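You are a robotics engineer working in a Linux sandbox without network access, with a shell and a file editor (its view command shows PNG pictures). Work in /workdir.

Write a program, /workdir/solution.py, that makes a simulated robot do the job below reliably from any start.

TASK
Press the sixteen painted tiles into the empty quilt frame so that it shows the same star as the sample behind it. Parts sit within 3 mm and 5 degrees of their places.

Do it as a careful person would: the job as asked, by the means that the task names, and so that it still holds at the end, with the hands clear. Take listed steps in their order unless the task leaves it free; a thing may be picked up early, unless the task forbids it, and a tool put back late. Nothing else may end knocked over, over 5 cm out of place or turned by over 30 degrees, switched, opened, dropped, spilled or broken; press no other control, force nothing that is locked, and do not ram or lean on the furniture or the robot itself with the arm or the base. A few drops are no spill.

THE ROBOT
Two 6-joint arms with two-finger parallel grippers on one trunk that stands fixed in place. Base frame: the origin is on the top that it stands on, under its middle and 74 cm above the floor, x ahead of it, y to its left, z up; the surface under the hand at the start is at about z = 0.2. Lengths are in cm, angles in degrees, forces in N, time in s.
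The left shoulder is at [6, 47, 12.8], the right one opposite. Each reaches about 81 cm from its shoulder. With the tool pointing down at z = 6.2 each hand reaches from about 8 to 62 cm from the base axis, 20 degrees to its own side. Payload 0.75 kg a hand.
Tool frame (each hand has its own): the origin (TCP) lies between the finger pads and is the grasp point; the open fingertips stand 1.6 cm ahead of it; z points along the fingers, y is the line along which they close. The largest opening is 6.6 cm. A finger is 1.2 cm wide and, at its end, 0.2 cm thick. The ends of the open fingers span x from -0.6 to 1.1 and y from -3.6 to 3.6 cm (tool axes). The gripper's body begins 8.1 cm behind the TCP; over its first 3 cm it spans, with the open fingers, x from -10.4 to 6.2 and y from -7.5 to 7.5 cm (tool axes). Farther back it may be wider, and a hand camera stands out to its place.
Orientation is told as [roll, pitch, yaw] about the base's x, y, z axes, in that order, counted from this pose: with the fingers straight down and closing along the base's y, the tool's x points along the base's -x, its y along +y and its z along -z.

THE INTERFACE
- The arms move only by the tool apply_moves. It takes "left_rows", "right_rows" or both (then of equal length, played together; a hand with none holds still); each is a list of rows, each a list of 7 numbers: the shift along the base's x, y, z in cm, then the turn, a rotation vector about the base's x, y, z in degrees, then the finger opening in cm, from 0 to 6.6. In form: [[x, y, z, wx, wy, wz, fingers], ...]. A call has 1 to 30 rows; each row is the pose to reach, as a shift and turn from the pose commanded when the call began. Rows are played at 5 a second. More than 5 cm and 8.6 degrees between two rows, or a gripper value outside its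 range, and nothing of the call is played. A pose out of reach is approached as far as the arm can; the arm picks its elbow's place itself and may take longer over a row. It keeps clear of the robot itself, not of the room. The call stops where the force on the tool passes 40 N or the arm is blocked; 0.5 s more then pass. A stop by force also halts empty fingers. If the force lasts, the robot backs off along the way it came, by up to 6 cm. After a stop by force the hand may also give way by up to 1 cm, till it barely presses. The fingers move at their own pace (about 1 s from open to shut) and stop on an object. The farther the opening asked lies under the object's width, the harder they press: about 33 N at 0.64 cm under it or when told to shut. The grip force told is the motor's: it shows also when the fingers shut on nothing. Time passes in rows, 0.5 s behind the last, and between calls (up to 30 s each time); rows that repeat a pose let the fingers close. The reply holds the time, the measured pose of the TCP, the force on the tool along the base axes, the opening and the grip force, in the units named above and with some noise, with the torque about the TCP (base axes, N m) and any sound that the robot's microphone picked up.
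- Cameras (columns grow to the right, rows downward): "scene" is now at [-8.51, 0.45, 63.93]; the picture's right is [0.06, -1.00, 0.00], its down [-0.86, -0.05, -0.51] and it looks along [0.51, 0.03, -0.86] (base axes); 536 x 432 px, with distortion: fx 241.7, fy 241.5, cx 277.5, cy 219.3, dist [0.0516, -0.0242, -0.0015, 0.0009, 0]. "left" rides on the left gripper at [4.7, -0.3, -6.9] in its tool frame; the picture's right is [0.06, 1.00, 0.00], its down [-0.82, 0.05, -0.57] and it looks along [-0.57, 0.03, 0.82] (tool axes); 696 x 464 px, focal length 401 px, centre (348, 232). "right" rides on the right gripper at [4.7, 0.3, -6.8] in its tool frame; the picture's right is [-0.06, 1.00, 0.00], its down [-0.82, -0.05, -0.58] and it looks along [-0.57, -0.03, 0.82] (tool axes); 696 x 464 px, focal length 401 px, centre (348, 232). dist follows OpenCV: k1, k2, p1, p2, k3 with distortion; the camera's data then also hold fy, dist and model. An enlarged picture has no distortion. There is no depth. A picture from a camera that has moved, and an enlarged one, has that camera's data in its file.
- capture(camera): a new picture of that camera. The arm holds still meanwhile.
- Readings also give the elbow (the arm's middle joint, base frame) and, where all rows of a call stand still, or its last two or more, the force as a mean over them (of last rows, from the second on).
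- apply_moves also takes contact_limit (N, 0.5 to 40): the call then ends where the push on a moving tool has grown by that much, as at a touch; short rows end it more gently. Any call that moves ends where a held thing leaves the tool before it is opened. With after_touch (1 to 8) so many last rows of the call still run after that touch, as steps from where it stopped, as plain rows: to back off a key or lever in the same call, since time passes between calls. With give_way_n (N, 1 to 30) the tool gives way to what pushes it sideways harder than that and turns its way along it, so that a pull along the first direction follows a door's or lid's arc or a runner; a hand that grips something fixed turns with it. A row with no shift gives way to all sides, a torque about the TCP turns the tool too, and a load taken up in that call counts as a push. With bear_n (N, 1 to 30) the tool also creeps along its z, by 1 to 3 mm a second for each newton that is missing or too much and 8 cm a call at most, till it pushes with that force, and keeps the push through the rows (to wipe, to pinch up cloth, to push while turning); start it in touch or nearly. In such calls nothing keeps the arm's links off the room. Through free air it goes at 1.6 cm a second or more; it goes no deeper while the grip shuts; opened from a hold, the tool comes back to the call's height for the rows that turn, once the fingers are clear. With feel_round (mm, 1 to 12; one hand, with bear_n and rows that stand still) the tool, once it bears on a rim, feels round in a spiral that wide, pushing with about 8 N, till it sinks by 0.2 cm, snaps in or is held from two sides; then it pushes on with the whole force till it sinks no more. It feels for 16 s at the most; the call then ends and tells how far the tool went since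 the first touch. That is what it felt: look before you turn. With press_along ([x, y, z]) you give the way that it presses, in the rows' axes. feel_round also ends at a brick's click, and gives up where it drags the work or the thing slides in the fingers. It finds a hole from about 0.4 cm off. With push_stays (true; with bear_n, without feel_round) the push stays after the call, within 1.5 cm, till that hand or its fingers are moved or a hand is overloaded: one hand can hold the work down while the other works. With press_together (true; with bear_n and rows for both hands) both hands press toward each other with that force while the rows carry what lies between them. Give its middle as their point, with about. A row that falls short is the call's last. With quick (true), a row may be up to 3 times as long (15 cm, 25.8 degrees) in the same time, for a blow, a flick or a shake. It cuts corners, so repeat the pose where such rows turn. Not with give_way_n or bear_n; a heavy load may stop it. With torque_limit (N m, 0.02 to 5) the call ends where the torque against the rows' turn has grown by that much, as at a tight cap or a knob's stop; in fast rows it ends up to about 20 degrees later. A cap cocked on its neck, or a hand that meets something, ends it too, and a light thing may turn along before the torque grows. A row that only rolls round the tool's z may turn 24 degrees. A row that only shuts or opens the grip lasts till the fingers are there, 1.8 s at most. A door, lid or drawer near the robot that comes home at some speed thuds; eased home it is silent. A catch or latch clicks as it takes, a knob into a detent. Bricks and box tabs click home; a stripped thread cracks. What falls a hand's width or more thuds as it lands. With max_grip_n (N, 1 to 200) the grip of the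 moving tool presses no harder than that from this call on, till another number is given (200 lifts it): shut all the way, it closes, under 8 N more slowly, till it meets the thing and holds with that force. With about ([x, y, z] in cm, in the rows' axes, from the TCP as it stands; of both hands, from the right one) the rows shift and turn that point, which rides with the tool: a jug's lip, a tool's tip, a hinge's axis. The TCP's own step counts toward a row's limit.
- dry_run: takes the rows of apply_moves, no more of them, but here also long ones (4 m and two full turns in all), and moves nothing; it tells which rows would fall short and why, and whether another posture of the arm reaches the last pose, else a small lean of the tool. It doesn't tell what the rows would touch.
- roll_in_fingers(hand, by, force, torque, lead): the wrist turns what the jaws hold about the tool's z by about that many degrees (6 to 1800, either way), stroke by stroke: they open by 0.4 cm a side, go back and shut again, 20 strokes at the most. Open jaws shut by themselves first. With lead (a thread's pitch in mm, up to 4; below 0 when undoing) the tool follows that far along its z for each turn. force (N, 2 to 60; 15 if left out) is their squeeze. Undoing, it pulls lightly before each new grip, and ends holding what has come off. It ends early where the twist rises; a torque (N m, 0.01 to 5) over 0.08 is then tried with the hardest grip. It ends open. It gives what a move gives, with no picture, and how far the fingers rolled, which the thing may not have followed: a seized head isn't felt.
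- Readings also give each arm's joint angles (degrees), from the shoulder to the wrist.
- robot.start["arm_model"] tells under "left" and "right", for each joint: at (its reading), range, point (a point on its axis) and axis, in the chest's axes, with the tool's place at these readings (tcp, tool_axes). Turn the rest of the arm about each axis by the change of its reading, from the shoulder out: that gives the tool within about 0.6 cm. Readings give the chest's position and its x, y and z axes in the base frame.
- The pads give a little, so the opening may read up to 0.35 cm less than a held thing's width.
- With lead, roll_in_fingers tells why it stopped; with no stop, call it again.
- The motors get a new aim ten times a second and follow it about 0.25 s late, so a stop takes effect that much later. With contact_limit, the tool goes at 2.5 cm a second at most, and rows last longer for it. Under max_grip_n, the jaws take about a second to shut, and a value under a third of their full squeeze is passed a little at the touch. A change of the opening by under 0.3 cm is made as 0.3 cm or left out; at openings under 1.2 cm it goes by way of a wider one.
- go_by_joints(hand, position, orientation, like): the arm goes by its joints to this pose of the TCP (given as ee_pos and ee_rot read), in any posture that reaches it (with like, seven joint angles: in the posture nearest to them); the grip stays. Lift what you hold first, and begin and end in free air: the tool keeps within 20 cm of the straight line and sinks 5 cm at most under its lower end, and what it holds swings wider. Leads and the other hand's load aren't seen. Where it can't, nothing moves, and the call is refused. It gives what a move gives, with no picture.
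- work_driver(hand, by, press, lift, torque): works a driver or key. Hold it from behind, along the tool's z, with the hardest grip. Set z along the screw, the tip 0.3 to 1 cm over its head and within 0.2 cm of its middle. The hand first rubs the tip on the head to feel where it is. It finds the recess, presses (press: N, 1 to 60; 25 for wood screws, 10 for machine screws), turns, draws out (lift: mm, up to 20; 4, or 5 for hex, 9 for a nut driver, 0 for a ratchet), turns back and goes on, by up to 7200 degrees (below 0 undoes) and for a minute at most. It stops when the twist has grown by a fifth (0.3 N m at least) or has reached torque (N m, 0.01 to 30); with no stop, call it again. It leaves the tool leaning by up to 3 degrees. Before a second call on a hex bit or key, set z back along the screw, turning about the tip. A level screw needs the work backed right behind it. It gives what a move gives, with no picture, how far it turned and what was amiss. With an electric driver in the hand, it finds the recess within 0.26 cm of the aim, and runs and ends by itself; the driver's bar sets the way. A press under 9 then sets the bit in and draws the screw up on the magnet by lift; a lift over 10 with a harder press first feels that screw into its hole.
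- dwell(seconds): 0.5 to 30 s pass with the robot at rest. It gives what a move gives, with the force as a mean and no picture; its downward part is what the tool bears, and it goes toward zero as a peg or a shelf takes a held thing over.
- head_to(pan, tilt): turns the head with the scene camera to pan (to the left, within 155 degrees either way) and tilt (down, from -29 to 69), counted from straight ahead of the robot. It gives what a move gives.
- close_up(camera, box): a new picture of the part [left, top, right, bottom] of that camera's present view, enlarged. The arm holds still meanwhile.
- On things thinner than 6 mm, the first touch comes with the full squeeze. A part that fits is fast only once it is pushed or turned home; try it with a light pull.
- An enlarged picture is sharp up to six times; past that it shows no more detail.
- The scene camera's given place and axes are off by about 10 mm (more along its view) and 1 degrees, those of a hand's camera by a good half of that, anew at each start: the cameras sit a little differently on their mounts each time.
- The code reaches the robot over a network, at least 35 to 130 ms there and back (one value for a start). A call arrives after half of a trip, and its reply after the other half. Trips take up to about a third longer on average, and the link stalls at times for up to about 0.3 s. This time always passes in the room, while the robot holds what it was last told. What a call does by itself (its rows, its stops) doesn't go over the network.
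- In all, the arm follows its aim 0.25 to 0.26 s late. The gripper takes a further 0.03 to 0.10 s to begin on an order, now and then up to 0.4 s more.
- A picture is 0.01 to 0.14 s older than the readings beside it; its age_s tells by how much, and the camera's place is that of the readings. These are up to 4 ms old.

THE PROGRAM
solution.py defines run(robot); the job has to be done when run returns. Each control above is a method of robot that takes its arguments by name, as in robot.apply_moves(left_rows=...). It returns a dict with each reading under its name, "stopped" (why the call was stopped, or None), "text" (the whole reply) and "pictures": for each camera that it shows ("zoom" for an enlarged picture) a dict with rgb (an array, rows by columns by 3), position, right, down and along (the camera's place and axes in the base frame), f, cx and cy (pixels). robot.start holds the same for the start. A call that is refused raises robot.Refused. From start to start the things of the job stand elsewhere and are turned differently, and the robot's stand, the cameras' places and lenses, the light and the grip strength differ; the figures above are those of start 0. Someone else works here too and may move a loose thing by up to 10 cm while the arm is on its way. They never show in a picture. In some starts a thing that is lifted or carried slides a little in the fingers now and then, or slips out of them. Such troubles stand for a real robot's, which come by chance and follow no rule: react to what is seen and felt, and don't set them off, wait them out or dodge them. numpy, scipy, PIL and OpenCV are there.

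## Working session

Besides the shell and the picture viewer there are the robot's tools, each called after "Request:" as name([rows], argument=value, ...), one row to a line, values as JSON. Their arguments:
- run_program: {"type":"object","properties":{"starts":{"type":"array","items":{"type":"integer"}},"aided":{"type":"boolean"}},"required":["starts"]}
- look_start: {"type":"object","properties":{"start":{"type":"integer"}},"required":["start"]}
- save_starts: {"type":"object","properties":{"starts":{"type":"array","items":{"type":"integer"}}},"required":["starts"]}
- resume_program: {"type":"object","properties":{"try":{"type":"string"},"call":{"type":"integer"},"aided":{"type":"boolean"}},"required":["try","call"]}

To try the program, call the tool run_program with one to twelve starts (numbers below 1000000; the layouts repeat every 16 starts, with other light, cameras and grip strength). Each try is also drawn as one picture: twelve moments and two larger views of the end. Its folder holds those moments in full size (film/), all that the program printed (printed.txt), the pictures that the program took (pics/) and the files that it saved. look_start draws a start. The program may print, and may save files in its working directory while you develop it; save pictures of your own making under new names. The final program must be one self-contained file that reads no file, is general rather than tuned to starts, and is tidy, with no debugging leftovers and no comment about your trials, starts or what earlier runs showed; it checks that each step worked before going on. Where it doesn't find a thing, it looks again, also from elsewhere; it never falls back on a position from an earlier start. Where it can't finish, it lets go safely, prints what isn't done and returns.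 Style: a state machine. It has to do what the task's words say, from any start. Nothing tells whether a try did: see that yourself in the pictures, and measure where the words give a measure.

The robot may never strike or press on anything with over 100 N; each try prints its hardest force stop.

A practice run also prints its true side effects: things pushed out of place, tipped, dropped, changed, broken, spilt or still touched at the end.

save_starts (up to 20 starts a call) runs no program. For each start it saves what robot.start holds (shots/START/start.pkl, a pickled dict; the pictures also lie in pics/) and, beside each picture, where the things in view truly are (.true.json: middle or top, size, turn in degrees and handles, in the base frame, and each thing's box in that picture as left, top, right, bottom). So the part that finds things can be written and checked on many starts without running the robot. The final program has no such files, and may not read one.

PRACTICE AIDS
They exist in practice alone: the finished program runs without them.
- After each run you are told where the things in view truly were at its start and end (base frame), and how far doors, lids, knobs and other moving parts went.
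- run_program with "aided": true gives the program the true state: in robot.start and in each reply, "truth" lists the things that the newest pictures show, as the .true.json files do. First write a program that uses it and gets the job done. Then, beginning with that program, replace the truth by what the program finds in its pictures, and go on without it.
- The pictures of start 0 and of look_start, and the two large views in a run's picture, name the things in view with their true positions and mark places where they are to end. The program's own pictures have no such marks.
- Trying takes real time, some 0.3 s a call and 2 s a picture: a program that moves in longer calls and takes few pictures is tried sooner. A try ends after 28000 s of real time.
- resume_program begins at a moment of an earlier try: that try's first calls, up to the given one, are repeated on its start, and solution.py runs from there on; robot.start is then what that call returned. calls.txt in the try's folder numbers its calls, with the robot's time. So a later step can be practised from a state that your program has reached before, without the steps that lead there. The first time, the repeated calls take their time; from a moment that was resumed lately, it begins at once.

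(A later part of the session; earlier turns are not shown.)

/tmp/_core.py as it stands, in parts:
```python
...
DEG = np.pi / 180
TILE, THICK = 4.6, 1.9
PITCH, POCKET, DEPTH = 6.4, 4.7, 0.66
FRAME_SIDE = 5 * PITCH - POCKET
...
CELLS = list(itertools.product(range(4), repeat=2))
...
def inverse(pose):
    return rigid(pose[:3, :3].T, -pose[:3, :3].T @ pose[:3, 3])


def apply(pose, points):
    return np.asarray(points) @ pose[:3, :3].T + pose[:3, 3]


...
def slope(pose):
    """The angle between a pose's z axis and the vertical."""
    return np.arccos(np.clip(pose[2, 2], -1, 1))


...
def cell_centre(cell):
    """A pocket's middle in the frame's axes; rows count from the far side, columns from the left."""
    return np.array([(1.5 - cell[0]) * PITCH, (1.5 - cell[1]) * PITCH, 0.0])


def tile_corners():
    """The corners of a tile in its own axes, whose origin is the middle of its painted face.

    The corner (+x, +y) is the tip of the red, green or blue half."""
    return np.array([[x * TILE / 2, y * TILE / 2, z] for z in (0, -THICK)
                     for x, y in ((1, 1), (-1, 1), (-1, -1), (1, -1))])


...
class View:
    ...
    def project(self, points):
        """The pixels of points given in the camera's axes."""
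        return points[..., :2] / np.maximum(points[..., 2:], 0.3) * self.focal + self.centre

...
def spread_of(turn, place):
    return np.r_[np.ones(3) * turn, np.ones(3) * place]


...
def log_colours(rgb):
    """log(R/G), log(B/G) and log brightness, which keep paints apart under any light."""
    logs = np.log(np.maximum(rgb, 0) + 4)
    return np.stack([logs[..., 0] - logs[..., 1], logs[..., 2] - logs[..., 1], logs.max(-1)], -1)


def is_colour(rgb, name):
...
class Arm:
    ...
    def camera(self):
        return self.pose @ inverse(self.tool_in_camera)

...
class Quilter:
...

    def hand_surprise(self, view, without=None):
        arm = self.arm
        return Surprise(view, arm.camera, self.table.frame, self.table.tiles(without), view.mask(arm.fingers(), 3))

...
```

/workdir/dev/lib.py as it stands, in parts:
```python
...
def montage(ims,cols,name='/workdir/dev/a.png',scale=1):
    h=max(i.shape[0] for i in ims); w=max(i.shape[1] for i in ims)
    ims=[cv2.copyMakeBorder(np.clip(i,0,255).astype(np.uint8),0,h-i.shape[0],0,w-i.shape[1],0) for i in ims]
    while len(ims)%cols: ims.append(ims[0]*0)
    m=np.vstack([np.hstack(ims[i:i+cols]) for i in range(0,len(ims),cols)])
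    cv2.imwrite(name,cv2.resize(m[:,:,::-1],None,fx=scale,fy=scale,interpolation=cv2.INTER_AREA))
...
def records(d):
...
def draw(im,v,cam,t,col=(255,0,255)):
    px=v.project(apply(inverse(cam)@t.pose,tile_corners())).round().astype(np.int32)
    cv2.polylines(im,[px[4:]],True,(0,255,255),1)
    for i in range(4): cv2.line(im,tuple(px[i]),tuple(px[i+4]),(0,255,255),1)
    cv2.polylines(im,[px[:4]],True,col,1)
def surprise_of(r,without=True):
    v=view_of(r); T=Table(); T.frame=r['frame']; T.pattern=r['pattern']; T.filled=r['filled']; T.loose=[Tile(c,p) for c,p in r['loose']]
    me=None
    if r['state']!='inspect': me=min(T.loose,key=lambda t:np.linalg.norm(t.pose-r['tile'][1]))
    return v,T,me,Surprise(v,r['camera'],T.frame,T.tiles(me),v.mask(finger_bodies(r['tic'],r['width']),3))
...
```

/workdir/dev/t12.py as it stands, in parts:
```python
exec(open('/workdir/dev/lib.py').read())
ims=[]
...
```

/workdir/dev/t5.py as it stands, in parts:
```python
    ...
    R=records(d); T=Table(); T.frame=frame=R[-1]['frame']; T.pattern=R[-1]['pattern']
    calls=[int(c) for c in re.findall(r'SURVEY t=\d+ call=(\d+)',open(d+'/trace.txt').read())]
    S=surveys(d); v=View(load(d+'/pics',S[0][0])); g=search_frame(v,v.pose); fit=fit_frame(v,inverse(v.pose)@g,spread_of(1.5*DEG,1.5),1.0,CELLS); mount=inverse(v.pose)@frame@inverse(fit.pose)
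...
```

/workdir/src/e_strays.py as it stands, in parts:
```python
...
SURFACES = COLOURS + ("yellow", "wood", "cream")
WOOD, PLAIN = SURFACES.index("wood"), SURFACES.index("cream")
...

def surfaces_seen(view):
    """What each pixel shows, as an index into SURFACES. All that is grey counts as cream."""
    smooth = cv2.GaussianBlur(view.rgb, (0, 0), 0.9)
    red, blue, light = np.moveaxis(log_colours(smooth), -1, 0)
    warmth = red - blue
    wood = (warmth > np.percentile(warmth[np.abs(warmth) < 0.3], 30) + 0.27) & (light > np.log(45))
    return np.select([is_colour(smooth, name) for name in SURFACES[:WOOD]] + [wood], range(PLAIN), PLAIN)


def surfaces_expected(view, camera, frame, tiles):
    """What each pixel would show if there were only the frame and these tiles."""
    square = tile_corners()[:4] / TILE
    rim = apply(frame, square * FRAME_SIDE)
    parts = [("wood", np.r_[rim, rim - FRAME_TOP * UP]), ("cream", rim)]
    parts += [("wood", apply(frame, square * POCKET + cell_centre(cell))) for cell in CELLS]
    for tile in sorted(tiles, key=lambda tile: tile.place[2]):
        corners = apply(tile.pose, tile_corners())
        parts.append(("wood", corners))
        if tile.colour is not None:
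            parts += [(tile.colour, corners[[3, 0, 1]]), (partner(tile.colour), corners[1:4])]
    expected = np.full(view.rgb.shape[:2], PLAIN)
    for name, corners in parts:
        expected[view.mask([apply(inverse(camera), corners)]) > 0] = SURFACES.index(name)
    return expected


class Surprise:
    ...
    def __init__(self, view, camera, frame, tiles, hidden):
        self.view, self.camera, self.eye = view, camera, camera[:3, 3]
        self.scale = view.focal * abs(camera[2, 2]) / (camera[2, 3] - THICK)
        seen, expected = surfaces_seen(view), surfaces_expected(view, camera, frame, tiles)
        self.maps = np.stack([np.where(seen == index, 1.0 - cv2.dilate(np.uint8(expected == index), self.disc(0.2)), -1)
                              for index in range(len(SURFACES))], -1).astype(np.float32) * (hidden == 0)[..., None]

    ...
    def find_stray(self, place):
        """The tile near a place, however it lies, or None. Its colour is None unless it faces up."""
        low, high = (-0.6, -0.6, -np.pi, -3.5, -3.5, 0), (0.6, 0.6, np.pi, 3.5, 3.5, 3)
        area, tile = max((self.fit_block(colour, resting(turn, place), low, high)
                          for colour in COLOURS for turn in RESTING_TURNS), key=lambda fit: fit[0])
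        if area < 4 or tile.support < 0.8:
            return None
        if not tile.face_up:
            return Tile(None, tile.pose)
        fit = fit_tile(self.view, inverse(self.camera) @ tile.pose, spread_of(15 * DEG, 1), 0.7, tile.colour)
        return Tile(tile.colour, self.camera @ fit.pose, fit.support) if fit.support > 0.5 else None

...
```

View /workdir/dev/a.png

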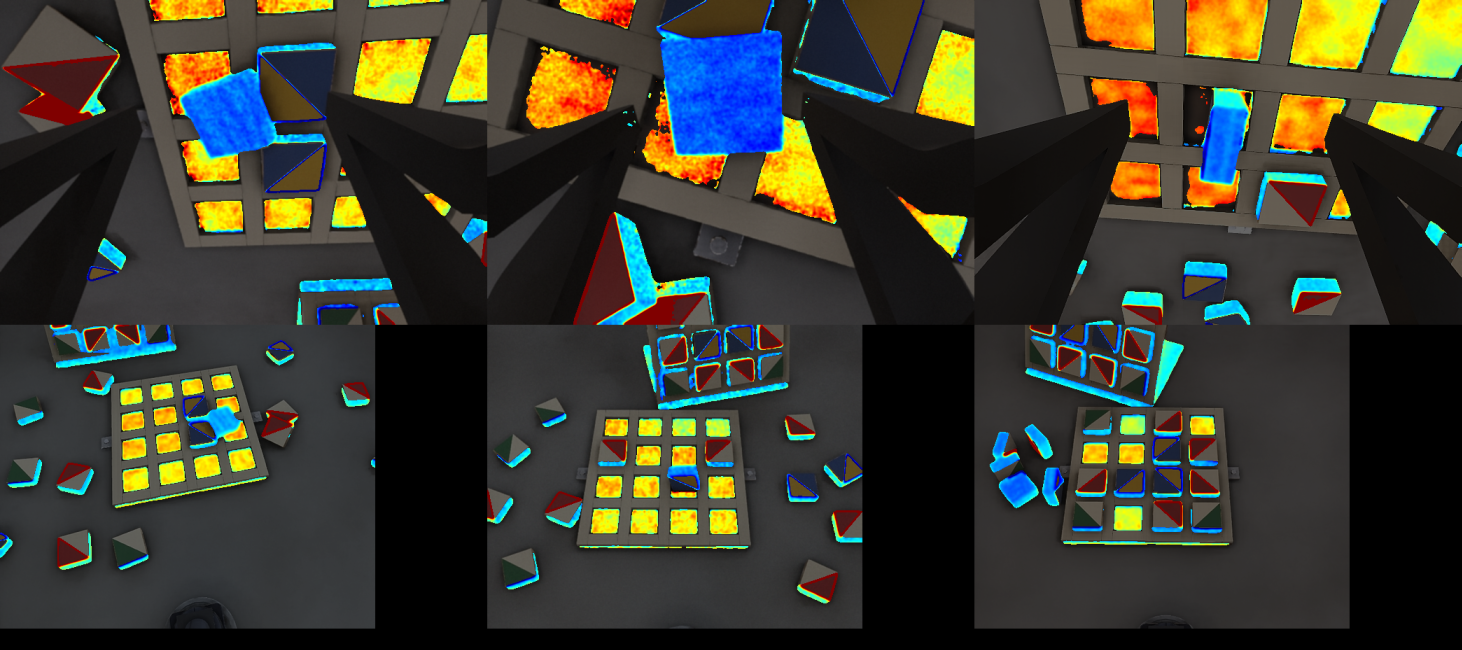

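```bash
cd /workdir; cat > dev/ed.py <<'E'
def edit(p,pairs):
    s=open(p).read()
    for a,b in pairs:
        assert s.count(a)==1,(p,a,s.count(a))
        s=s.replace(a,b)
    open(p,'w').write(s)
def between(p,start,end,new):
    s=open(p).read(); i=s.index(start); j=s.index(end,i); open(p,'w').write(s[:i]+new+s[j:])
E
python3 - <<'E'
exec(open('dev/ed.py').read())
p='src/e_strays.py'
between(p,'def surfaces_seen','def surfaces_expected','''def surfaces_seen(view):
    """What each pixel shows, as an index into SURFACES. The table and the pockets' floors count as cream."""
    smooth = cv2.GaussianBlur(view.rgb, (0, 0), 1.2)
    red, blue, light = np.moveaxis(log_colours(smooth), -1, 0)
    lit, warmth = light > np.log(45), red - blue
    grey = lit & (np.abs(warmth) < 0.3)
    grey &= warmth <= np.median(warmth[grey])
    red, blue = red - np.median(red[grey]), blue - np.median(blue[grey])
    wood = lit & (red - blue > 0.27) & (red < -0.78 * blue)
    return np.select([is_colour(smooth, name) for name in SURFACES[:WOOD]] + [wood], range(PLAIN), PLAIN)


''')
edit(p,[('''    square = tile_corners()[:4] / TILE
    rim = apply(frame, square * FRAME_SIDE)
''','''    rim = apply(frame, tile_corners()[:4] * FRAME_SIDE / TILE)
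'''),('''    parts += [("wood", apply(frame, square * POCKET + cell_centre(cell))) for cell in CELLS]
''',''),
('self.view, self.camera, self.eye = view, camera, camera[:3, 3]','self.view, self.camera, self.eye, self.hidden = view, camera, camera[:3, 3], hidden'),
('spread_of(15 * DEG, 1), 0.7, tile.colour)','spread_of(15 * DEG, 1), 0.7, tile.colour,\n                       self.hidden)')])
E
cat > dev/t13.py <<'E'
exec(open('/workdir/dev/lib.py').read())
import re
ims=[]
for d in sys.argv[2:]:
    R=[r for r in records(d) if r['kind']=='hand_surprise' and r['state']=='inspect']
    P=[np.array(m.split(),float) for m in re.findall(r'  stray \[(.*?)\]',open(d+'/trace.txt').read())]
    for k,(r,p) in enumerate(zip(R,P)):
        if sys.argv[1]!='all' and f'{d[-2:]}.{k}' not in sys.argv[1].split(','): continue
        v,T,me,su=surprise_of(r); t=su.find_stray(p); im=v.rgb.astype(np.uint8).copy()
        txt=f'{d[-2:]}.{k} '+(f'{t.colour} s{slope(t.pose)/DEG:.0f} low{apply(t.pose,tile_corners())[:,2].min():.1f} q{t.support:.2f}' if t else 'NONE')
        if t: draw(im,v,r['camera'],t)
        c=v.project(apply(inverse(r['camera']),t.place if t else p)).round().astype(int); im=cv2.getRectSubPix(im,(260,260),tuple(map(float,c)))
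        cv2.putText(im,txt,(2,14),0,.45,(0,255,0),1); ims.append(im)
montage(ims,6)
E
python3 dev/t13.py 40.0,40.1,40.2,40.3,40.4,40.5,40.7,40.9,40.10,44.0,44.2,44.3,44.5,44.6,44.7,44.8,44.10,44.11,44.12,42.0,42.1,42.4,42.5,35.4 runs/018_start{40,44,42,35}; grep -B12 "STOPPED" runs/018_start44/trace.txt | cut -c1-160
```

```text
  job right blue [ 27.1  -21.35   1.91] slope 1  -> (2, 2) lean 0 effort 0.0+0.0 cpu 0.4
APPROACH t=834 call=455
     miss [-0.07 -0.39  0.84] 20
  tiles 2 0.92 [-0.86  0.19 -0.61  0.06  0.01 -0.01] z=1.90
GRIP t=846 call=459
  tiles 1 0.93 [-0.18 -0.14  0.05  0.04  0.01  0.05] z=1.95
CARRY t=854 call=465
     miss [ 1.45 -0.25  0.49] 35
  held True [ 0.61 -0.23 -0.2  -0.02  0.04  0.09] 4.48
  frame True 0.93 68 [-0.11  0.06 -0.07  0.05 -0.14 -0.05]
INSERT t=865 call=469
     [-8.62 -8.94 -0.44  0.7  -1.85  3.64]
   STOPPED stopped in row 5 (right hand): the force on the tool passed its limit at 40 N (the readings are from after the stop); the commanded pose is now the m
```

View /workdir/dev/a.png

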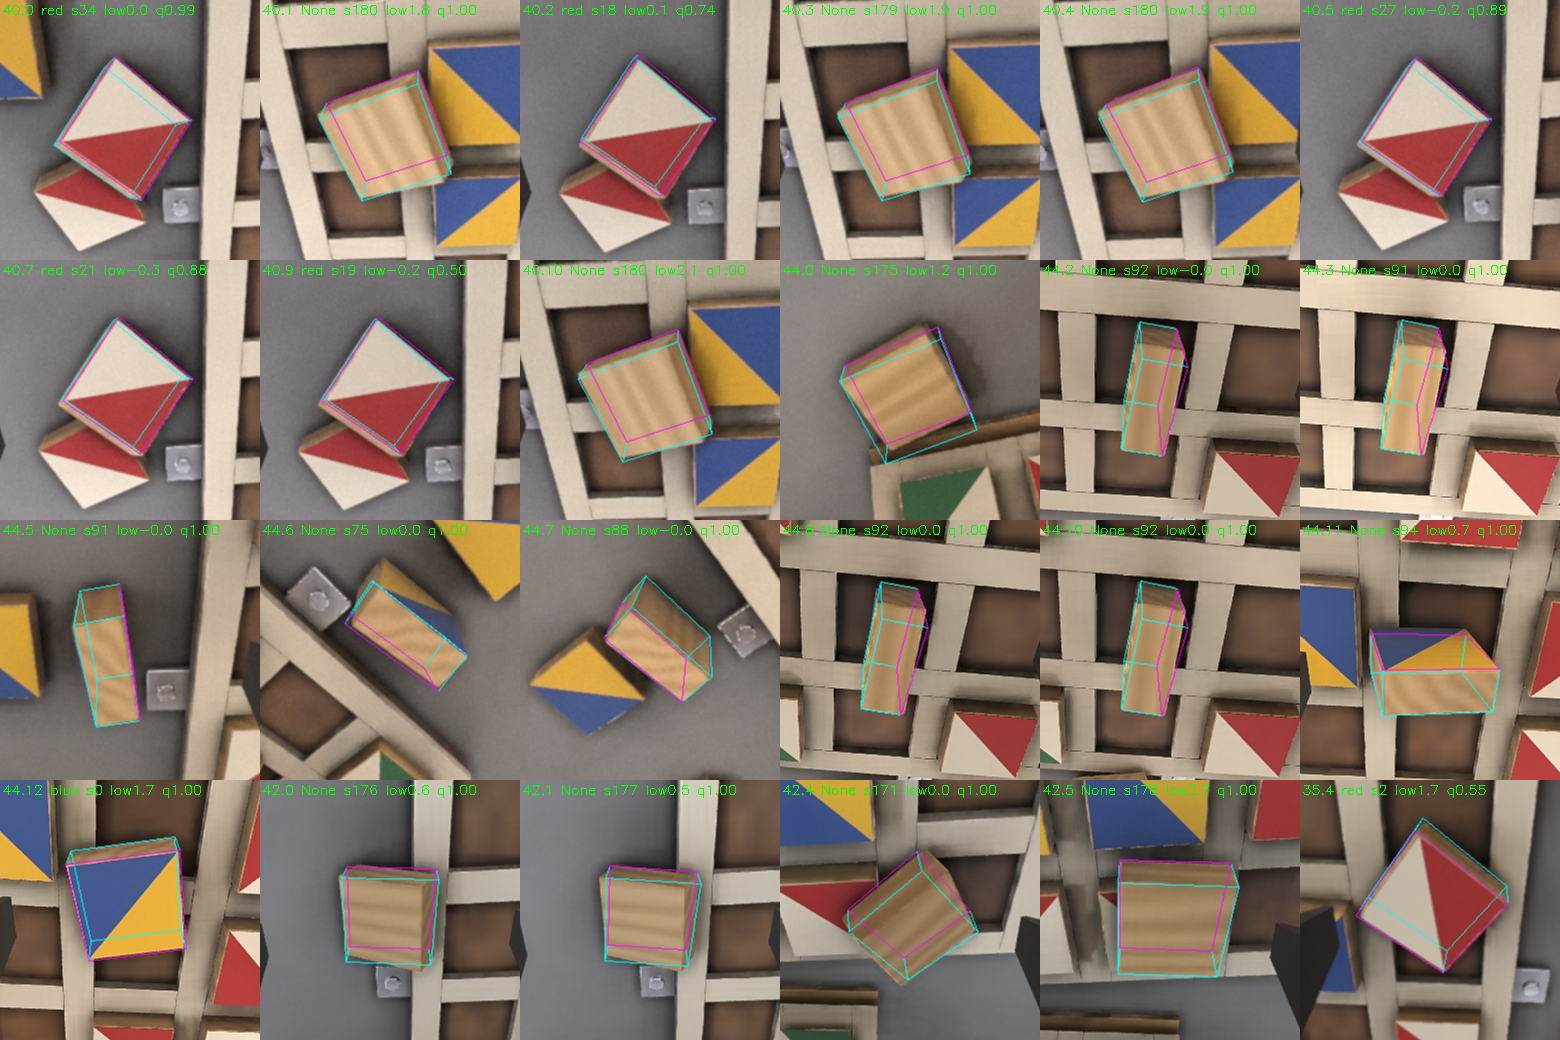

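```bash
cd /workdir; ls; ls src dev; wc -l src/*.py; ls runs | tail -5
```

```text
__pycache__
dev
pics
runs
shots
solution.py
src
start0
dev:
a.png
b.png
build.sh
cal1.pkl
cal1.py
cal2.py
cal3.py
col.py
drops.py
ed.py
exp_dry.py
exp_fric.py
exp_ins.py
exp_ins2.py
exp_ins3.py
exp_ins4.py
exp_survey.py
fr1.py
fr2.py
fr3.py
fr4.py
fr5.py
geo.py
kin.py
lib.py
m_left_0.png
m_left_1.png
m_left_2.png
m_left_3.png
m_right_0.png
m_right_1.png
m_right_2.png
m_right_3.png
m_scene_0.png
m_scene_1.png
m_scene_2.png
m_scene_3.png
mont.py
pics.py
q1.py
q2.py
q3.py
s1.py
s2.py
s3.py
solution_v1_clean.py
src_v1
sum.sh
surv.py
t1.py
t10.py
t11.py
t12.py
t13.py
t2.py
t3.py
t4.py
t5.py
t6.py
t7.py
t8.py
t9.py
tips.py
tips2.py
tips3.py
toss.py
trace.py
v1.py
v2.py

src:
a_geometry.py
b_edges.py
c_models.py
d_tiles.py
e_strays.py
f_arm.py
g_table.py
z_run.py
  124 src/a_geometry.py
  150 src/b_edges.py
   96 src/c_models.py
  260 src/d_tiles.py
  128 src/e_strays.py
  237 src/f_arm.py
  302 src/g_table.py
  531 src/z_run.py
 1828 total
018_start35
018_start40
018_start42
018_start44
018_start46
```

```bash
cd /workdir; cat src/z_run.py
```

```text
# ---------------------------------------------------------------- the state machine

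HEAD_POSES = [(0, 55), (0, 62), (12, 50), (-12, 50)]
PARKING = [(25, 47, 25), (30, 50, 34)]
TILT = 6.5 * DEG
DIP = TILE * np.sin(TILT)
PRESS_FORCE = 18.0
MOST_STEPS, MOST_IDLE_SURVEYS, MOST_RECOVERIES = 700, 12, 20


class State(Enum):
    SURVEY = auto()
    CALIBRATE = auto()
    PLAN = auto()
    INSPECT = auto()
    NUDGE = auto()
    APPROACH = auto()
    GRIP = auto()
    CARRY = auto()
    INSERT = auto()
    SET_DOWN = auto()
    RELEASE = auto()
    PRESS = auto()
    RECOVER = auto()
    FINISH = auto()
    DONE = auto()


class Quilter:
    """The job as a state machine: each state has a method of its name, which returns the next state."""

    def __init__(self, robot):
        self.robot = robot
        self.arms = [Arm(robot, "left"), Arm(robot, "right")]
        self.table = Table()
        self.uncalibrated = list(self.arms)
        self.mount = np.eye(4)
        self.job = self.held = self.fixtures = None
        self.tries = self.idle_surveys = self.recoveries = 0
        self.fresh = False
        self.presses, self.rechecked, self.missed = Counter(), set(), []

    def run(self):
        state = State.SURVEY
        for step in itertools.count():
            if state is State.DONE:
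                return
            if step == MOST_STEPS:
                state = State.FINISH
            try:
                state = getattr(self, state.name.lower())()
            except (Interrupted, self.robot.Refused):
                self.recoveries += 1
                state = State.RECOVER if self.recoveries < MOST_RECOVERIES and step < MOST_STEPS else State.FINISH

    # ------------------------------------------------------------ moving

    def travel(self, arm, pose, opening=None):
        arm.follow(self.table.route(arm, pose), opening)

    def lift_clear(self, arm):
        """Raise the fingertips, or the tile between them, above everything on the table."""
        carried = arm is self.arm and self.held is not None
        lowest = apply(arm.pose @ self.held, tile_corners())[:, 2].min() if carried else apply(arm.pose, TIP)[2]
        height = self.table.clear_height(self.job.tile if carried else None) - lowest
        if height > 0.5:
            arm.rise(height)

    def park(self, arm, choice=0):
        pose = rigid(TOOL_DOWN, np.multiply(PARKING[choice % len(PARKING)], (1, arm.side, 1)))
        if apart(arm.pose, pose)[0] > 4:
            self.lift_clear(arm)
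            self.travel(arm, pose, OPEN)

    def take_over(self, arm):
        """Let one arm work, with the other out of its way."""
        for other in self.arms:
            if other is not arm:
                self.park(other)
        self.arm = arm
        self.lift_clear(arm)

    def hover(self, opening):
        """Bring the job's arm above the place where its job starts."""
        job = self.job
        self.take_over(job.arm)
        height = max(HOVER, self.table.clear_height() - apply(job.start, TIP)[2])
        self.travel(job.arm, shift(z=height) @ job.start, opening)

    def above(self, target):
        """The pose at which the held tile is carried over a target."""
        height = self.table.clear_height(self.job.tile) - apply(target, tile_corners())[:, 2].min()
        return shift(z=height) @ target @ inverse(self.held)

    # ------------------------------------------------------------ looking

    def enlarge(self, view, low, high):
        """An enlarged scene picture of a box in the base frame."""
        pixels = view.project(apply(inverse(view.pose), box_points(low, high, (2, 2, 2))))
        box = np.clip([pixels.min(0), pixels.max(0)], 0, view.rgb.shape[1::-1])
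        return View(self.robot.close_up(camera="scene", box=[int(v) for v in box.ravel()])["pictures"]["zoom"])

    def find_frame(self, view):
        """Find the empty frame, and by it how the scene camera truly sits on its mount."""
        guess = search_frame(view, view.pose)
        if guess is not None:
            fit = fit_frame(view, inverse(view.pose) @ guess, spread_of(1.5 * DEG, 1.5), 1.0, CELLS)
            if fit.support > 0.75:
                place = on_level(view, view.pose, view.project(fit.pose[:3, 3]), FRAME_TOP)
                self.table.frame = rigid(rot_z(heading(view.pose @ fit.pose)), place)
                self.mount = inverse(view.pose) @ self.table.frame @ inverse(fit.pose)

    def scene_camera(self, view):
        """The scene camera's true pose, corrected by the frame in its picture."""
        table, camera = self.table, view.pose @ self.mount
        fit = fit_frame(view, inverse(camera) @ table.frame, spread_of(0.5 * DEG, 0.5), 0.45, CELLS,
                        tiles=table.seated_poses())
        return table.frame @ inverse(fit.pose) if fit.support > 0.7 and fit.count > 100 else camera

    def map_tiles(self, views, camera):
        """Note the tiles that lie flat or in their pockets and, if any are missing, where strays may be."""
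        table = self.table
        tiles = [tile for tile in distinct([tile for view in views for tile in find_tiles(view, camera)])
                 if slope(tile.pose) < 6 * DEG and not table.over_frame(tile.place, 2)
                 and not table.on_sample(camera[:3, 3], tile.place)]
        shown = {cell for cell in CELLS
                 if paint_share(views[0], inverse(camera) @ table.seat(cell), table.pattern[cell][0])[0] > 0.7}
        tiles += [Tile(table.pattern[cell][0], table.seat(cell)) for cell in shown - table.filled]
        table.loose = [tile for tile in tiles if all(np.linalg.norm((tile.place - place)[:2]) > 1.5 for place in self.missed)]
        table.strays = []
        if self.fixtures is None:
            self.fixtures = np.concatenate([np.zeros((0, 3))] + self.odd_patches(views, camera, np.zeros((0, 3))))
        elif len(table.loose) + len(table.filled & shown) < len(CELLS):
            for patch in sorted(self.odd_patches(views, camera, self.fixtures), key=len, reverse=True):
                place = patch.mean(0)
                if 4 < place[0] < 62 and abs(place[1]) < 48 and not table.on_sample(camera[:3, 3], place) \
                        and all(np.linalg.norm(place - stray[:3, 3]) > 3.5 for stray in table.strays):
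                    table.strays.append(rigid(place=place))
        for cell in table.filled - shown - self.rechecked:
            if not any(table.near_pocket(stray[:3, 3], cell) for stray in table.strays):
                self.rechecked.add(cell)
                table.filled.remove(cell)
                table.loose.append(Tile(table.pattern[cell][0], table.seat(cell)))

    def odd_patches(self, views, camera, fixtures):
        """The patches of wood or paint that are neither the frame, known tiles nor the given fixtures."""
        return [patch for view in views for patch in Surprise(
            view, camera, self.table.frame, self.table.tiles(), view.spots(apply(inverse(camera), fixtures), 0.8)).patches()]

    def hand_surprise(self, view, without=None):
        arm = self.arm
        return Surprise(view, arm.camera, self.table.frame, self.table.tiles(without), view.mask(arm.fingers(), 3))

    def sight_frame(self, view, guesses=(np.zeros(3),), reach=0.6, bodies=()):
        """Correct the arm's model by the frame in its camera's picture. Tells whether the frame showed."""
        arm, table = self.arm, self.table
        bodies = arm.fingers() + list(bodies) + [
            apply(inverse(arm.camera) @ tile.pose, tile_corners()) for tile in table.loose
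            if self.held is None or tile is not self.job.tile]
        fit = max((fit_frame(view, inverse(arm.camera) @ table.frame @ rigid(place=guess),
                             spread_of(3 * reach * DEG, 1.5 * reach), reach, CELLS, bodies, table.seated_poses())
                   for guess in guesses), key=lambda fit: fit.count * fit.support)
        if fit.support < 0.6 or fit.count < 40:
            return False
        arm.model.learn(arm.q, table.frame, inverse(arm.tool_in_camera) @ fit.pose, fit.covariance)
        return True

    def sight_tile(self, view):
        """Update the job's tile and its neighbours from a hand's picture. Tells whether it is there."""
        arm, table, tile = self.arm, self.table, self.job.tile
        if tile.face_down:
            pose = self.hand_surprise(view, tile).find_again(tile)
            tile.pose = tile.pose if pose is None else pose
            return pose is not None
        seen = [other for other in find_near_tiles(view, arm.camera, view.mask(arm.fingers(), 3), tile)
                if 0.5 < other.place[2] < 6.5 and not table.on_sample(arm.camera[:3, 3], other.place)]
        found = False
        for other in seen:
            if slope(other.pose) < 5 * DEG and other.place[2] < THICK + 0.6:
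                other.pose = rigid(rot_z(heading(other.pose)), other.place)
            known = min(table.loose, key=lambda known: np.linalg.norm(known.place - other.place))
            if known.colour == other.colour and np.linalg.norm((known.place - other.place)[:2]) < 2.5:
                if known is tile or np.linalg.norm(other.place - tile.place) < 10:
                    known.pose = other.pose
                found |= known is tile
            elif not table.over_frame(other.place) and other.support > 0.7:
                table.loose.append(other)
        return found

    def sight_held(self, view):
        """Measure how the tile sits in the fingers. Tells whether it showed."""
        arm = self.arm
        hidden, guess = view.mask(arm.fingers()), arm.tool_in_camera @ self.held
        fit = fit_tile(view, guess, spread_of(5 * DEG, 0.5), 0.5, self.job.tile.colour, hidden)
        for lean, ahead in itertools.product((0, -15, 15, -30, 30), (0, -0.8, 0.8)):
            if fit.support > 0.7:
                break
            slid = rigid(rot_y(lean * DEG), TIP + (ahead, 0, 0)) @ rigid(place=-TIP) @ self.held
            other = fit_tile(view, arm.tool_in_camera @ slid, spread_of(10 * DEG, 0.8), 0.7,
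                             self.job.tile.colour, hidden)
            fit = max(fit, other, key=lambda fit: fit.support)
        if fit.support > 0.5:
            self.held = inverse(arm.tool_in_camera) @ fit.pose
        return fit.support > 0.5

    def viewpoints(self, arm):
        """Poses from which a hand's camera sees the frame from different sides."""
        centre = self.table.frame[:3, 3]
        outward = unit((centre - arm.linkage.shoulder) * (1, 1, 0))
        for turn, height in ((0, 15), (-65, 11), (65, 11), (-30, 13), (30, 13), (0, 10)):
            yaw = rot_z(np.arctan2(outward[1], outward[0]) + turn * DEG)
            place = centre - 0.7 * height * yaw[:, 0] + height * UP
            poses = (rigid(yaw @ TOOL_DOWN, place - back * outward) for back in range(0, 30, 2))
            pose = next((pose for pose in poses if self.table.hand_gap(arm, pose) > 6
                         and arm.model.joints(pose)[ELBOW] > 45 * DEG), None)
            if pose is not None:
                yield pose

    # ------------------------------------------------------------ the states

    def survey(self):
        """With the arms aside, find the frame, read the sample and map the tiles."""
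        table = self.table
        if self.idle_surveys == MOST_IDLE_SURVEYS:
            return State.FINISH
        for arm in self.arms:
            self.park(arm, self.idle_surveys)
        pan, tilt = HEAD_POSES[self.idle_surveys % len(HEAD_POSES)]
        self.idle_surveys += 1
        self.robot.head_to(pan=pan, tilt=tilt)
        whole = View(self.robot.capture(camera="scene")["pictures"]["scene"])
        views = [self.enlarge(whole, (8, -28, 0), (62, 28, 0))]
        if table.frame is None:
            self.find_frame(views[0])
        if table.frame is None:
            return State.SURVEY
        camera = self.scene_camera(views[0])
        if table.pattern is None:
            x, y = table.frame[:2, 3]
            sample = read_sample(self.enlarge(whole, (x + 15, y - 30, 0), (x + 40, y + 30, 30)), camera, table.frame)
            if sample is None:
                return State.SURVEY
            table.pattern, table.board = sample
        views += [self.enlarge(whole, (2, 8 * side, 0), (62, 60 * side, 0)) for side in (1, -1)]
        self.map_tiles(views, camera)
        self.fresh = True
        return State.CALIBRATE if self.uncalibrated else State.PLAN

    def calibrate(self):
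        """Learn an arm's friction, where its fingers are in its camera, and where that camera truly is."""
        arm = self.uncalibrated[0]
        self.take_over(arm)
        sightings = 0
        for index, pose in enumerate(self.viewpoints(arm)):
            self.travel(arm, pose, OPEN)
            if index == 1:
                arm.measure_friction()
            view = arm.look()
            if arm.tool_in_camera is None:
                fit = fit_fingers(view, inverse(view.pose) @ arm.reading, arm.width)
                if fit.support < 0.5:
                    continue
                arm.tool_in_camera = fit.pose
            guesses = box_points((-2.4, -2.4, 0), (2.4, 2.4, 0), (3, 3, 1)) if not sightings else np.zeros((1, 3))
            sightings += self.sight_frame(view, guesses, 1.2)
            if sightings == 3:
                break
        if sightings < 2:
            return State.SURVEY
        self.uncalibrated.remove(arm)
        return State.CALIBRATE if self.uncalibrated else State.PLAN

    def plan(self):
        """Choose the next move; when none is left, look once more before ending."""
        table = self.table
        self.job = None
        if table.strays and len(table.tiles()) < len(CELLS):
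            return State.INSPECT
        if table.open_cells() and table.loose:
            self.job = table.next_job(self.arms, self.arm)
        if self.job is not None:
            self.fresh, self.tries = False, 0
            return State.NUDGE if self.job.pushed else State.APPROACH
        return State.FINISH if self.fresh and not table.open_cells() else State.SURVEY

    def inspect(self):
        """Look closely at a stray to see how it lies; a standing one must show one of its broad faces."""
        table = self.table
        stray = table.strays.pop(0)
        effort, arm, pose = table.easiest(self.arms, stray, grasps=STAND_OFFS)
        if np.isinf(effort):
            return State.PLAN
        self.take_over(arm)
        self.travel(arm, pose, OPEN)
        view = arm.look()
        if table.over_frame(stray[:3, 3], 3):
            self.sight_frame(view)
        tile = self.hand_surprise(view).find_stray(stray[:3, 3])
        if tile is None:
            return State.PLAN
        table.strays = [other for other in table.strays if np.linalg.norm((other[:3, 3] - tile.place)[:2]) > 4.5]
        if abs(tile.pose[:3, 2] @ unit(arm.camera[:3, 3] - tile.place)) < 0.12:
            table.setbacks.append(pose)
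            table.strays.insert(0, slantwise(tile))
        else:
            table.loose.append(tile)
        return State.PLAN

    def nudge(self):
        """Push the tile with the shut fingertips; the next survey shows how it has come to lie."""
        job = self.job
        self.hover(SHUT)
        self.table.setbacks.append(job.start)
        if job.arm.can_reach(job.start) and job.arm.settle(job.start, 0.4):
            job.arm.glide(job.target @ job.grasp, 0.4)
        return State.SURVEY

    def approach(self):
        """Go above the tile and make sure that it is there and that the fingers have room."""
        job, table = self.job, self.table
        self.hover(APPROACH_OPENING)
        view = job.arm.look()
        if table.over_frame(job.tile.place):
            self.sight_frame(view)
        if not self.sight_tile(view):
            table.setbacks.append(job.start)
            self.missed.append(job.tile.place)
            return State.SURVEY
        if job.cell is not None and table.pocket_under(job.tile) == job.cell and self.presses[job.cell] < 3:
            return State.PRESS
        if not job.arm.can_reach(job.start):
            table.blocked.append(job.start)
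        return State.GRIP if np.isfinite(table.effort(job.arm, job.start, job.tile)) else State.PLAN

    def grip(self):
        """Look again from just above the tile, go down round it and shut the fingers."""
        job, arm, table = self.job, self.arm, self.table
        pose = job.start
        self.travel(arm, shift(z=arm.pose[2, 3] - pose[2, 3]) @ pose)
        arm.glide(shift(z=2.2) @ pose)
        if not self.sight_tile(arm.look()) or apart(pose, job.start)[0] > 1:
            table.setbacks.append(pose)
            return State.SURVEY
        pose = job.start
        arm.settle(shift(z=1.5) @ pose, 0.25)
        if arm.settle(pose, 0.2, pace=0.4):
            self.held = inverse(arm.pose) @ job.tile.pose
            arm.set_fingers(SHUT)
            if abs(arm.width - TILE) < 0.4:
                return State.CARRY
            self.held = None
            arm.set_fingers(APPROACH_OPENING)
        table.setbacks.append(pose)
        return State.SURVEY

    def carry(self):
        """Take the tile above its target and measure both, the tile in the fingers and the frame."""
        job, arm, table = self.job, self.arm, self.table
        self.lift_clear(arm)
        self.travel(arm, self.above(job.target))
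        view = arm.look()
        if not arm.holding:
            return State.RECOVER
        shown = job.tile.colour is not None and self.sight_held(view)
        if job.cell is None:
            return State.SET_DOWN
        self.sight_frame(view, bodies=[apply(arm.tool_in_camera @ self.held, tile_corners())])
        self.tries += 1
        too_deep = apply(inverse(self.held), TIP)[2] < -1.5
        if self.tries <= 5 and not too_deep and self.entry_corners():
            return State.INSERT if shown else State.CARRY
        table.setbacks.append(job.target @ job.grasp)
        return self.divert()

    def divert(self):
        """Make a free spot the held tile's target, so that it can be gripped anew."""
        job, arm, table = self.job, self.arm, self.table
        spots = [rigid(rot_z(turn), place) for place in table.free_spots(job.tile) for turn in np.arange(8) * 45 * DEG]
        job.cell, job.target = None, table.easiest_spot(arm, job.tile, inverse(self.held), spots)[1]
        return State.CARRY

    def tilted(self, corner, push, height, tilt):
        """The tool's pose with the tile tilted to one corner, which is pushed outward and at a height over the rim."""
        turn = Rotation.from_rotvec(np.cross(UP, corner) * tilt).as_matrix()
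        point = corner * TILE / 2
        bottom = rigid(turn, point + push * corner + height * UP - turn @ point)
        return self.rim() @ bottom @ shift(z=THICK) @ inverse(self.held)

    def rim(self):
        return self.job.target @ shift(z=DEPTH - THICK)

    def underside(self):
        """The pose of the held tile's underside in the axes of the pocket's rim."""
        return inverse(self.rim()) @ self.arm.pose @ self.held @ shift(z=-THICK)

    def entry_corners(self):
        """The corners with which the tile can go in first, those that bend the elbow most at the front."""
        arm, options = self.arm, []
        for corner in box_points((-1, -1, 0), (1, 1, 0), (2, 2, 1)):
            poses = [self.tilted(corner, 0, 0, tilt) for tilt in (TILT, 0)]
            if all(within_limits(arm.model.joints(pose)) and self.table.hand_gap(arm, pose) > 0 for pose in poses):
                options.append((arm.model.joints(poses[0])[ELBOW], corner))
        return [corner for _, corner in sorted(options, key=lambda option: -option[0])]

    def insert(self):
        """Dip one corner into the pocket, slide it against both walls, then level the tile and push it down."""
        arm = self.arm
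        corners = self.entry_corners()[:2]
        corner = corners[(self.tries - 1) // 2 % len(corners)]

        def low_corner():
            """How far the low corner is from each wall, and its height over the rim."""
            point = apply(self.underside(), corner * TILE / 2)
            return (TILE / 2 - point * corner) * np.abs(corner), point[2]

        arm.settle(self.tilted(corner, -0.4, 0.5, TILT), 0.25)
        depth = DIP
        for _ in range(3):
            arm.glide(self.tilted(corner, -0.4, -depth, TILT), 0.25, touching=True)
            if low_corner()[1] < -0.35:
                break
            depth += 0.25
        push = 0.25 * np.abs(corner)
        for _ in range(3):
            depth += 0.15
            arm.glide(self.tilted(corner, push, -depth, TILT), 0.15, touching=True)
            short, height = low_corner()
            if short.max() < 0.15 or height > -0.15:
                break
            push += np.where(short > 0.15, short + 0.1, 0)
        if short.max() < 0.25 and short.min() > -0.25 and height < -0.15:
            arm.follow([arm.model.joints(self.tilted(corner, push, -depth - 0.7 * share, TILT * (1 - share)))
                        for share in np.linspace(0, 1, 9)[1:]], touching=True)
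            arm.glide(self.tilted(corner, 0, -depth - 0.9, 0), 0.15, touching=True)
            place = self.underside()[:3, 3]
            if place[2] < -0.3 and np.abs(place[:2]).max() < 0.25:
                return State.RELEASE
        arm.relax()
        arm.glide(shift(z=1.2) @ arm.pose, 0.25)
        return State.CARRY

    def set_down(self):
        """Lower the tile till it rests on the table."""
        pose = self.job.target @ inverse(self.held)
        self.arm.settle(shift(z=1) @ pose, 0.4)
        for depth in (0.3, 0.7, 1.1):
            self.arm.glide(shift(z=-depth) @ pose, 0.3, touching=True)
            if self.arm.pose[2, 3] > pose[2, 3] - depth + 0.25 and self.arm.pose[2, 3] < pose[2, 3] + 0.25:
                break
        return State.RELEASE

    def release(self):
        """Let go, rise and see how the tile lies."""
        job, arm = self.job, self.arm
        arm.relax()
        job.tile.pose, self.held = job.target, None
        arm.set_fingers(RELEASE_OPENING)
        arm.rise(4.0)
        if job.tile.colour is None:
            self.table.loose.remove(job.tile)
            self.table.strays.insert(0, slantwise(job.tile))
            return State.PLAN
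        view = arm.look()
        if job.cell is not None:
            self.sight_frame(view)
        if not self.sight_tile(view):
            return State.SURVEY
        return State.PRESS if job.cell is not None and self.table.pocket_under(job.tile) == job.cell else State.PLAN

    def press(self):
        """Press the tile home with the shut fingertips and feel how high its face stands."""
        job, arm, table = self.job, self.arm, self.table
        self.presses[job.cell] += 1
        touch = job.target @ shift(z=GRIP_DEPTH) @ job.grasp
        self.travel(arm, shift(z=2.5) @ touch, SHUT)
        arm.glide(shift(z=0.6) @ touch)
        for depth in (0.6, 1.0, 1.4):
            arm.glide(shift(z=-depth) @ touch, 0.3, touching=True)
            if arm.upward_force > PRESS_FORCE:
                break
        height = arm.pose[2, 3] - touch[2, 3]
        arm.relax()
        arm.rise(3.0)
        if abs(height) < 0.3:
            table.filled.add(job.cell)
            table.loose.remove(job.tile)
            self.idle_surveys = 0
        return State.PLAN

    def recover(self):
        """After a stop: go on with a tile that is still held, or else look at everything again."""
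        arm = self.arm
        self.fresh = False
        if self.held is not None and arm.holding:
            self.tries += 1
            return State.CARRY
        if self.held is None and self.job is not None:
            self.table.setbacks.append(self.job.start)
        self.held = None
        arm.rise(max(0.5, 9 - arm.pose[2, 3]))
        return State.SURVEY

    def finish(self):
        """Put down what is still held, clear the hands away and say what is left undone."""
        try:
            if self.held is not None and self.arm.holding:
                if self.job.cell is not None:
                    self.divert()
                self.lift_clear(self.arm)
                self.travel(self.arm, self.above(self.job.target))
                self.set_down()
                self.arm.relax()
                self.arm.set_fingers(RELEASE_OPENING)
            self.held = None
            for arm in self.arms:
                self.park(arm)
        except (Interrupted, self.robot.Refused) as trouble:
            print(f"The hands could not be cleared away: {trouble}")
        if self.table.pattern is None:
            print("Not done: the frame or the sample could not be made out.")
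        elif self.table.open_cells():
            names = ", ".join(f"row {row + 1} column {column + 1}" for row, column in self.table.open_cells())
            print(f"Not done: no tile is home in {names} (counted from the far left).")
        else:
            print("All sixteen tiles are home and match the sample.")
        return State.DONE


def run(robot):
    Quilter(robot).run()
```

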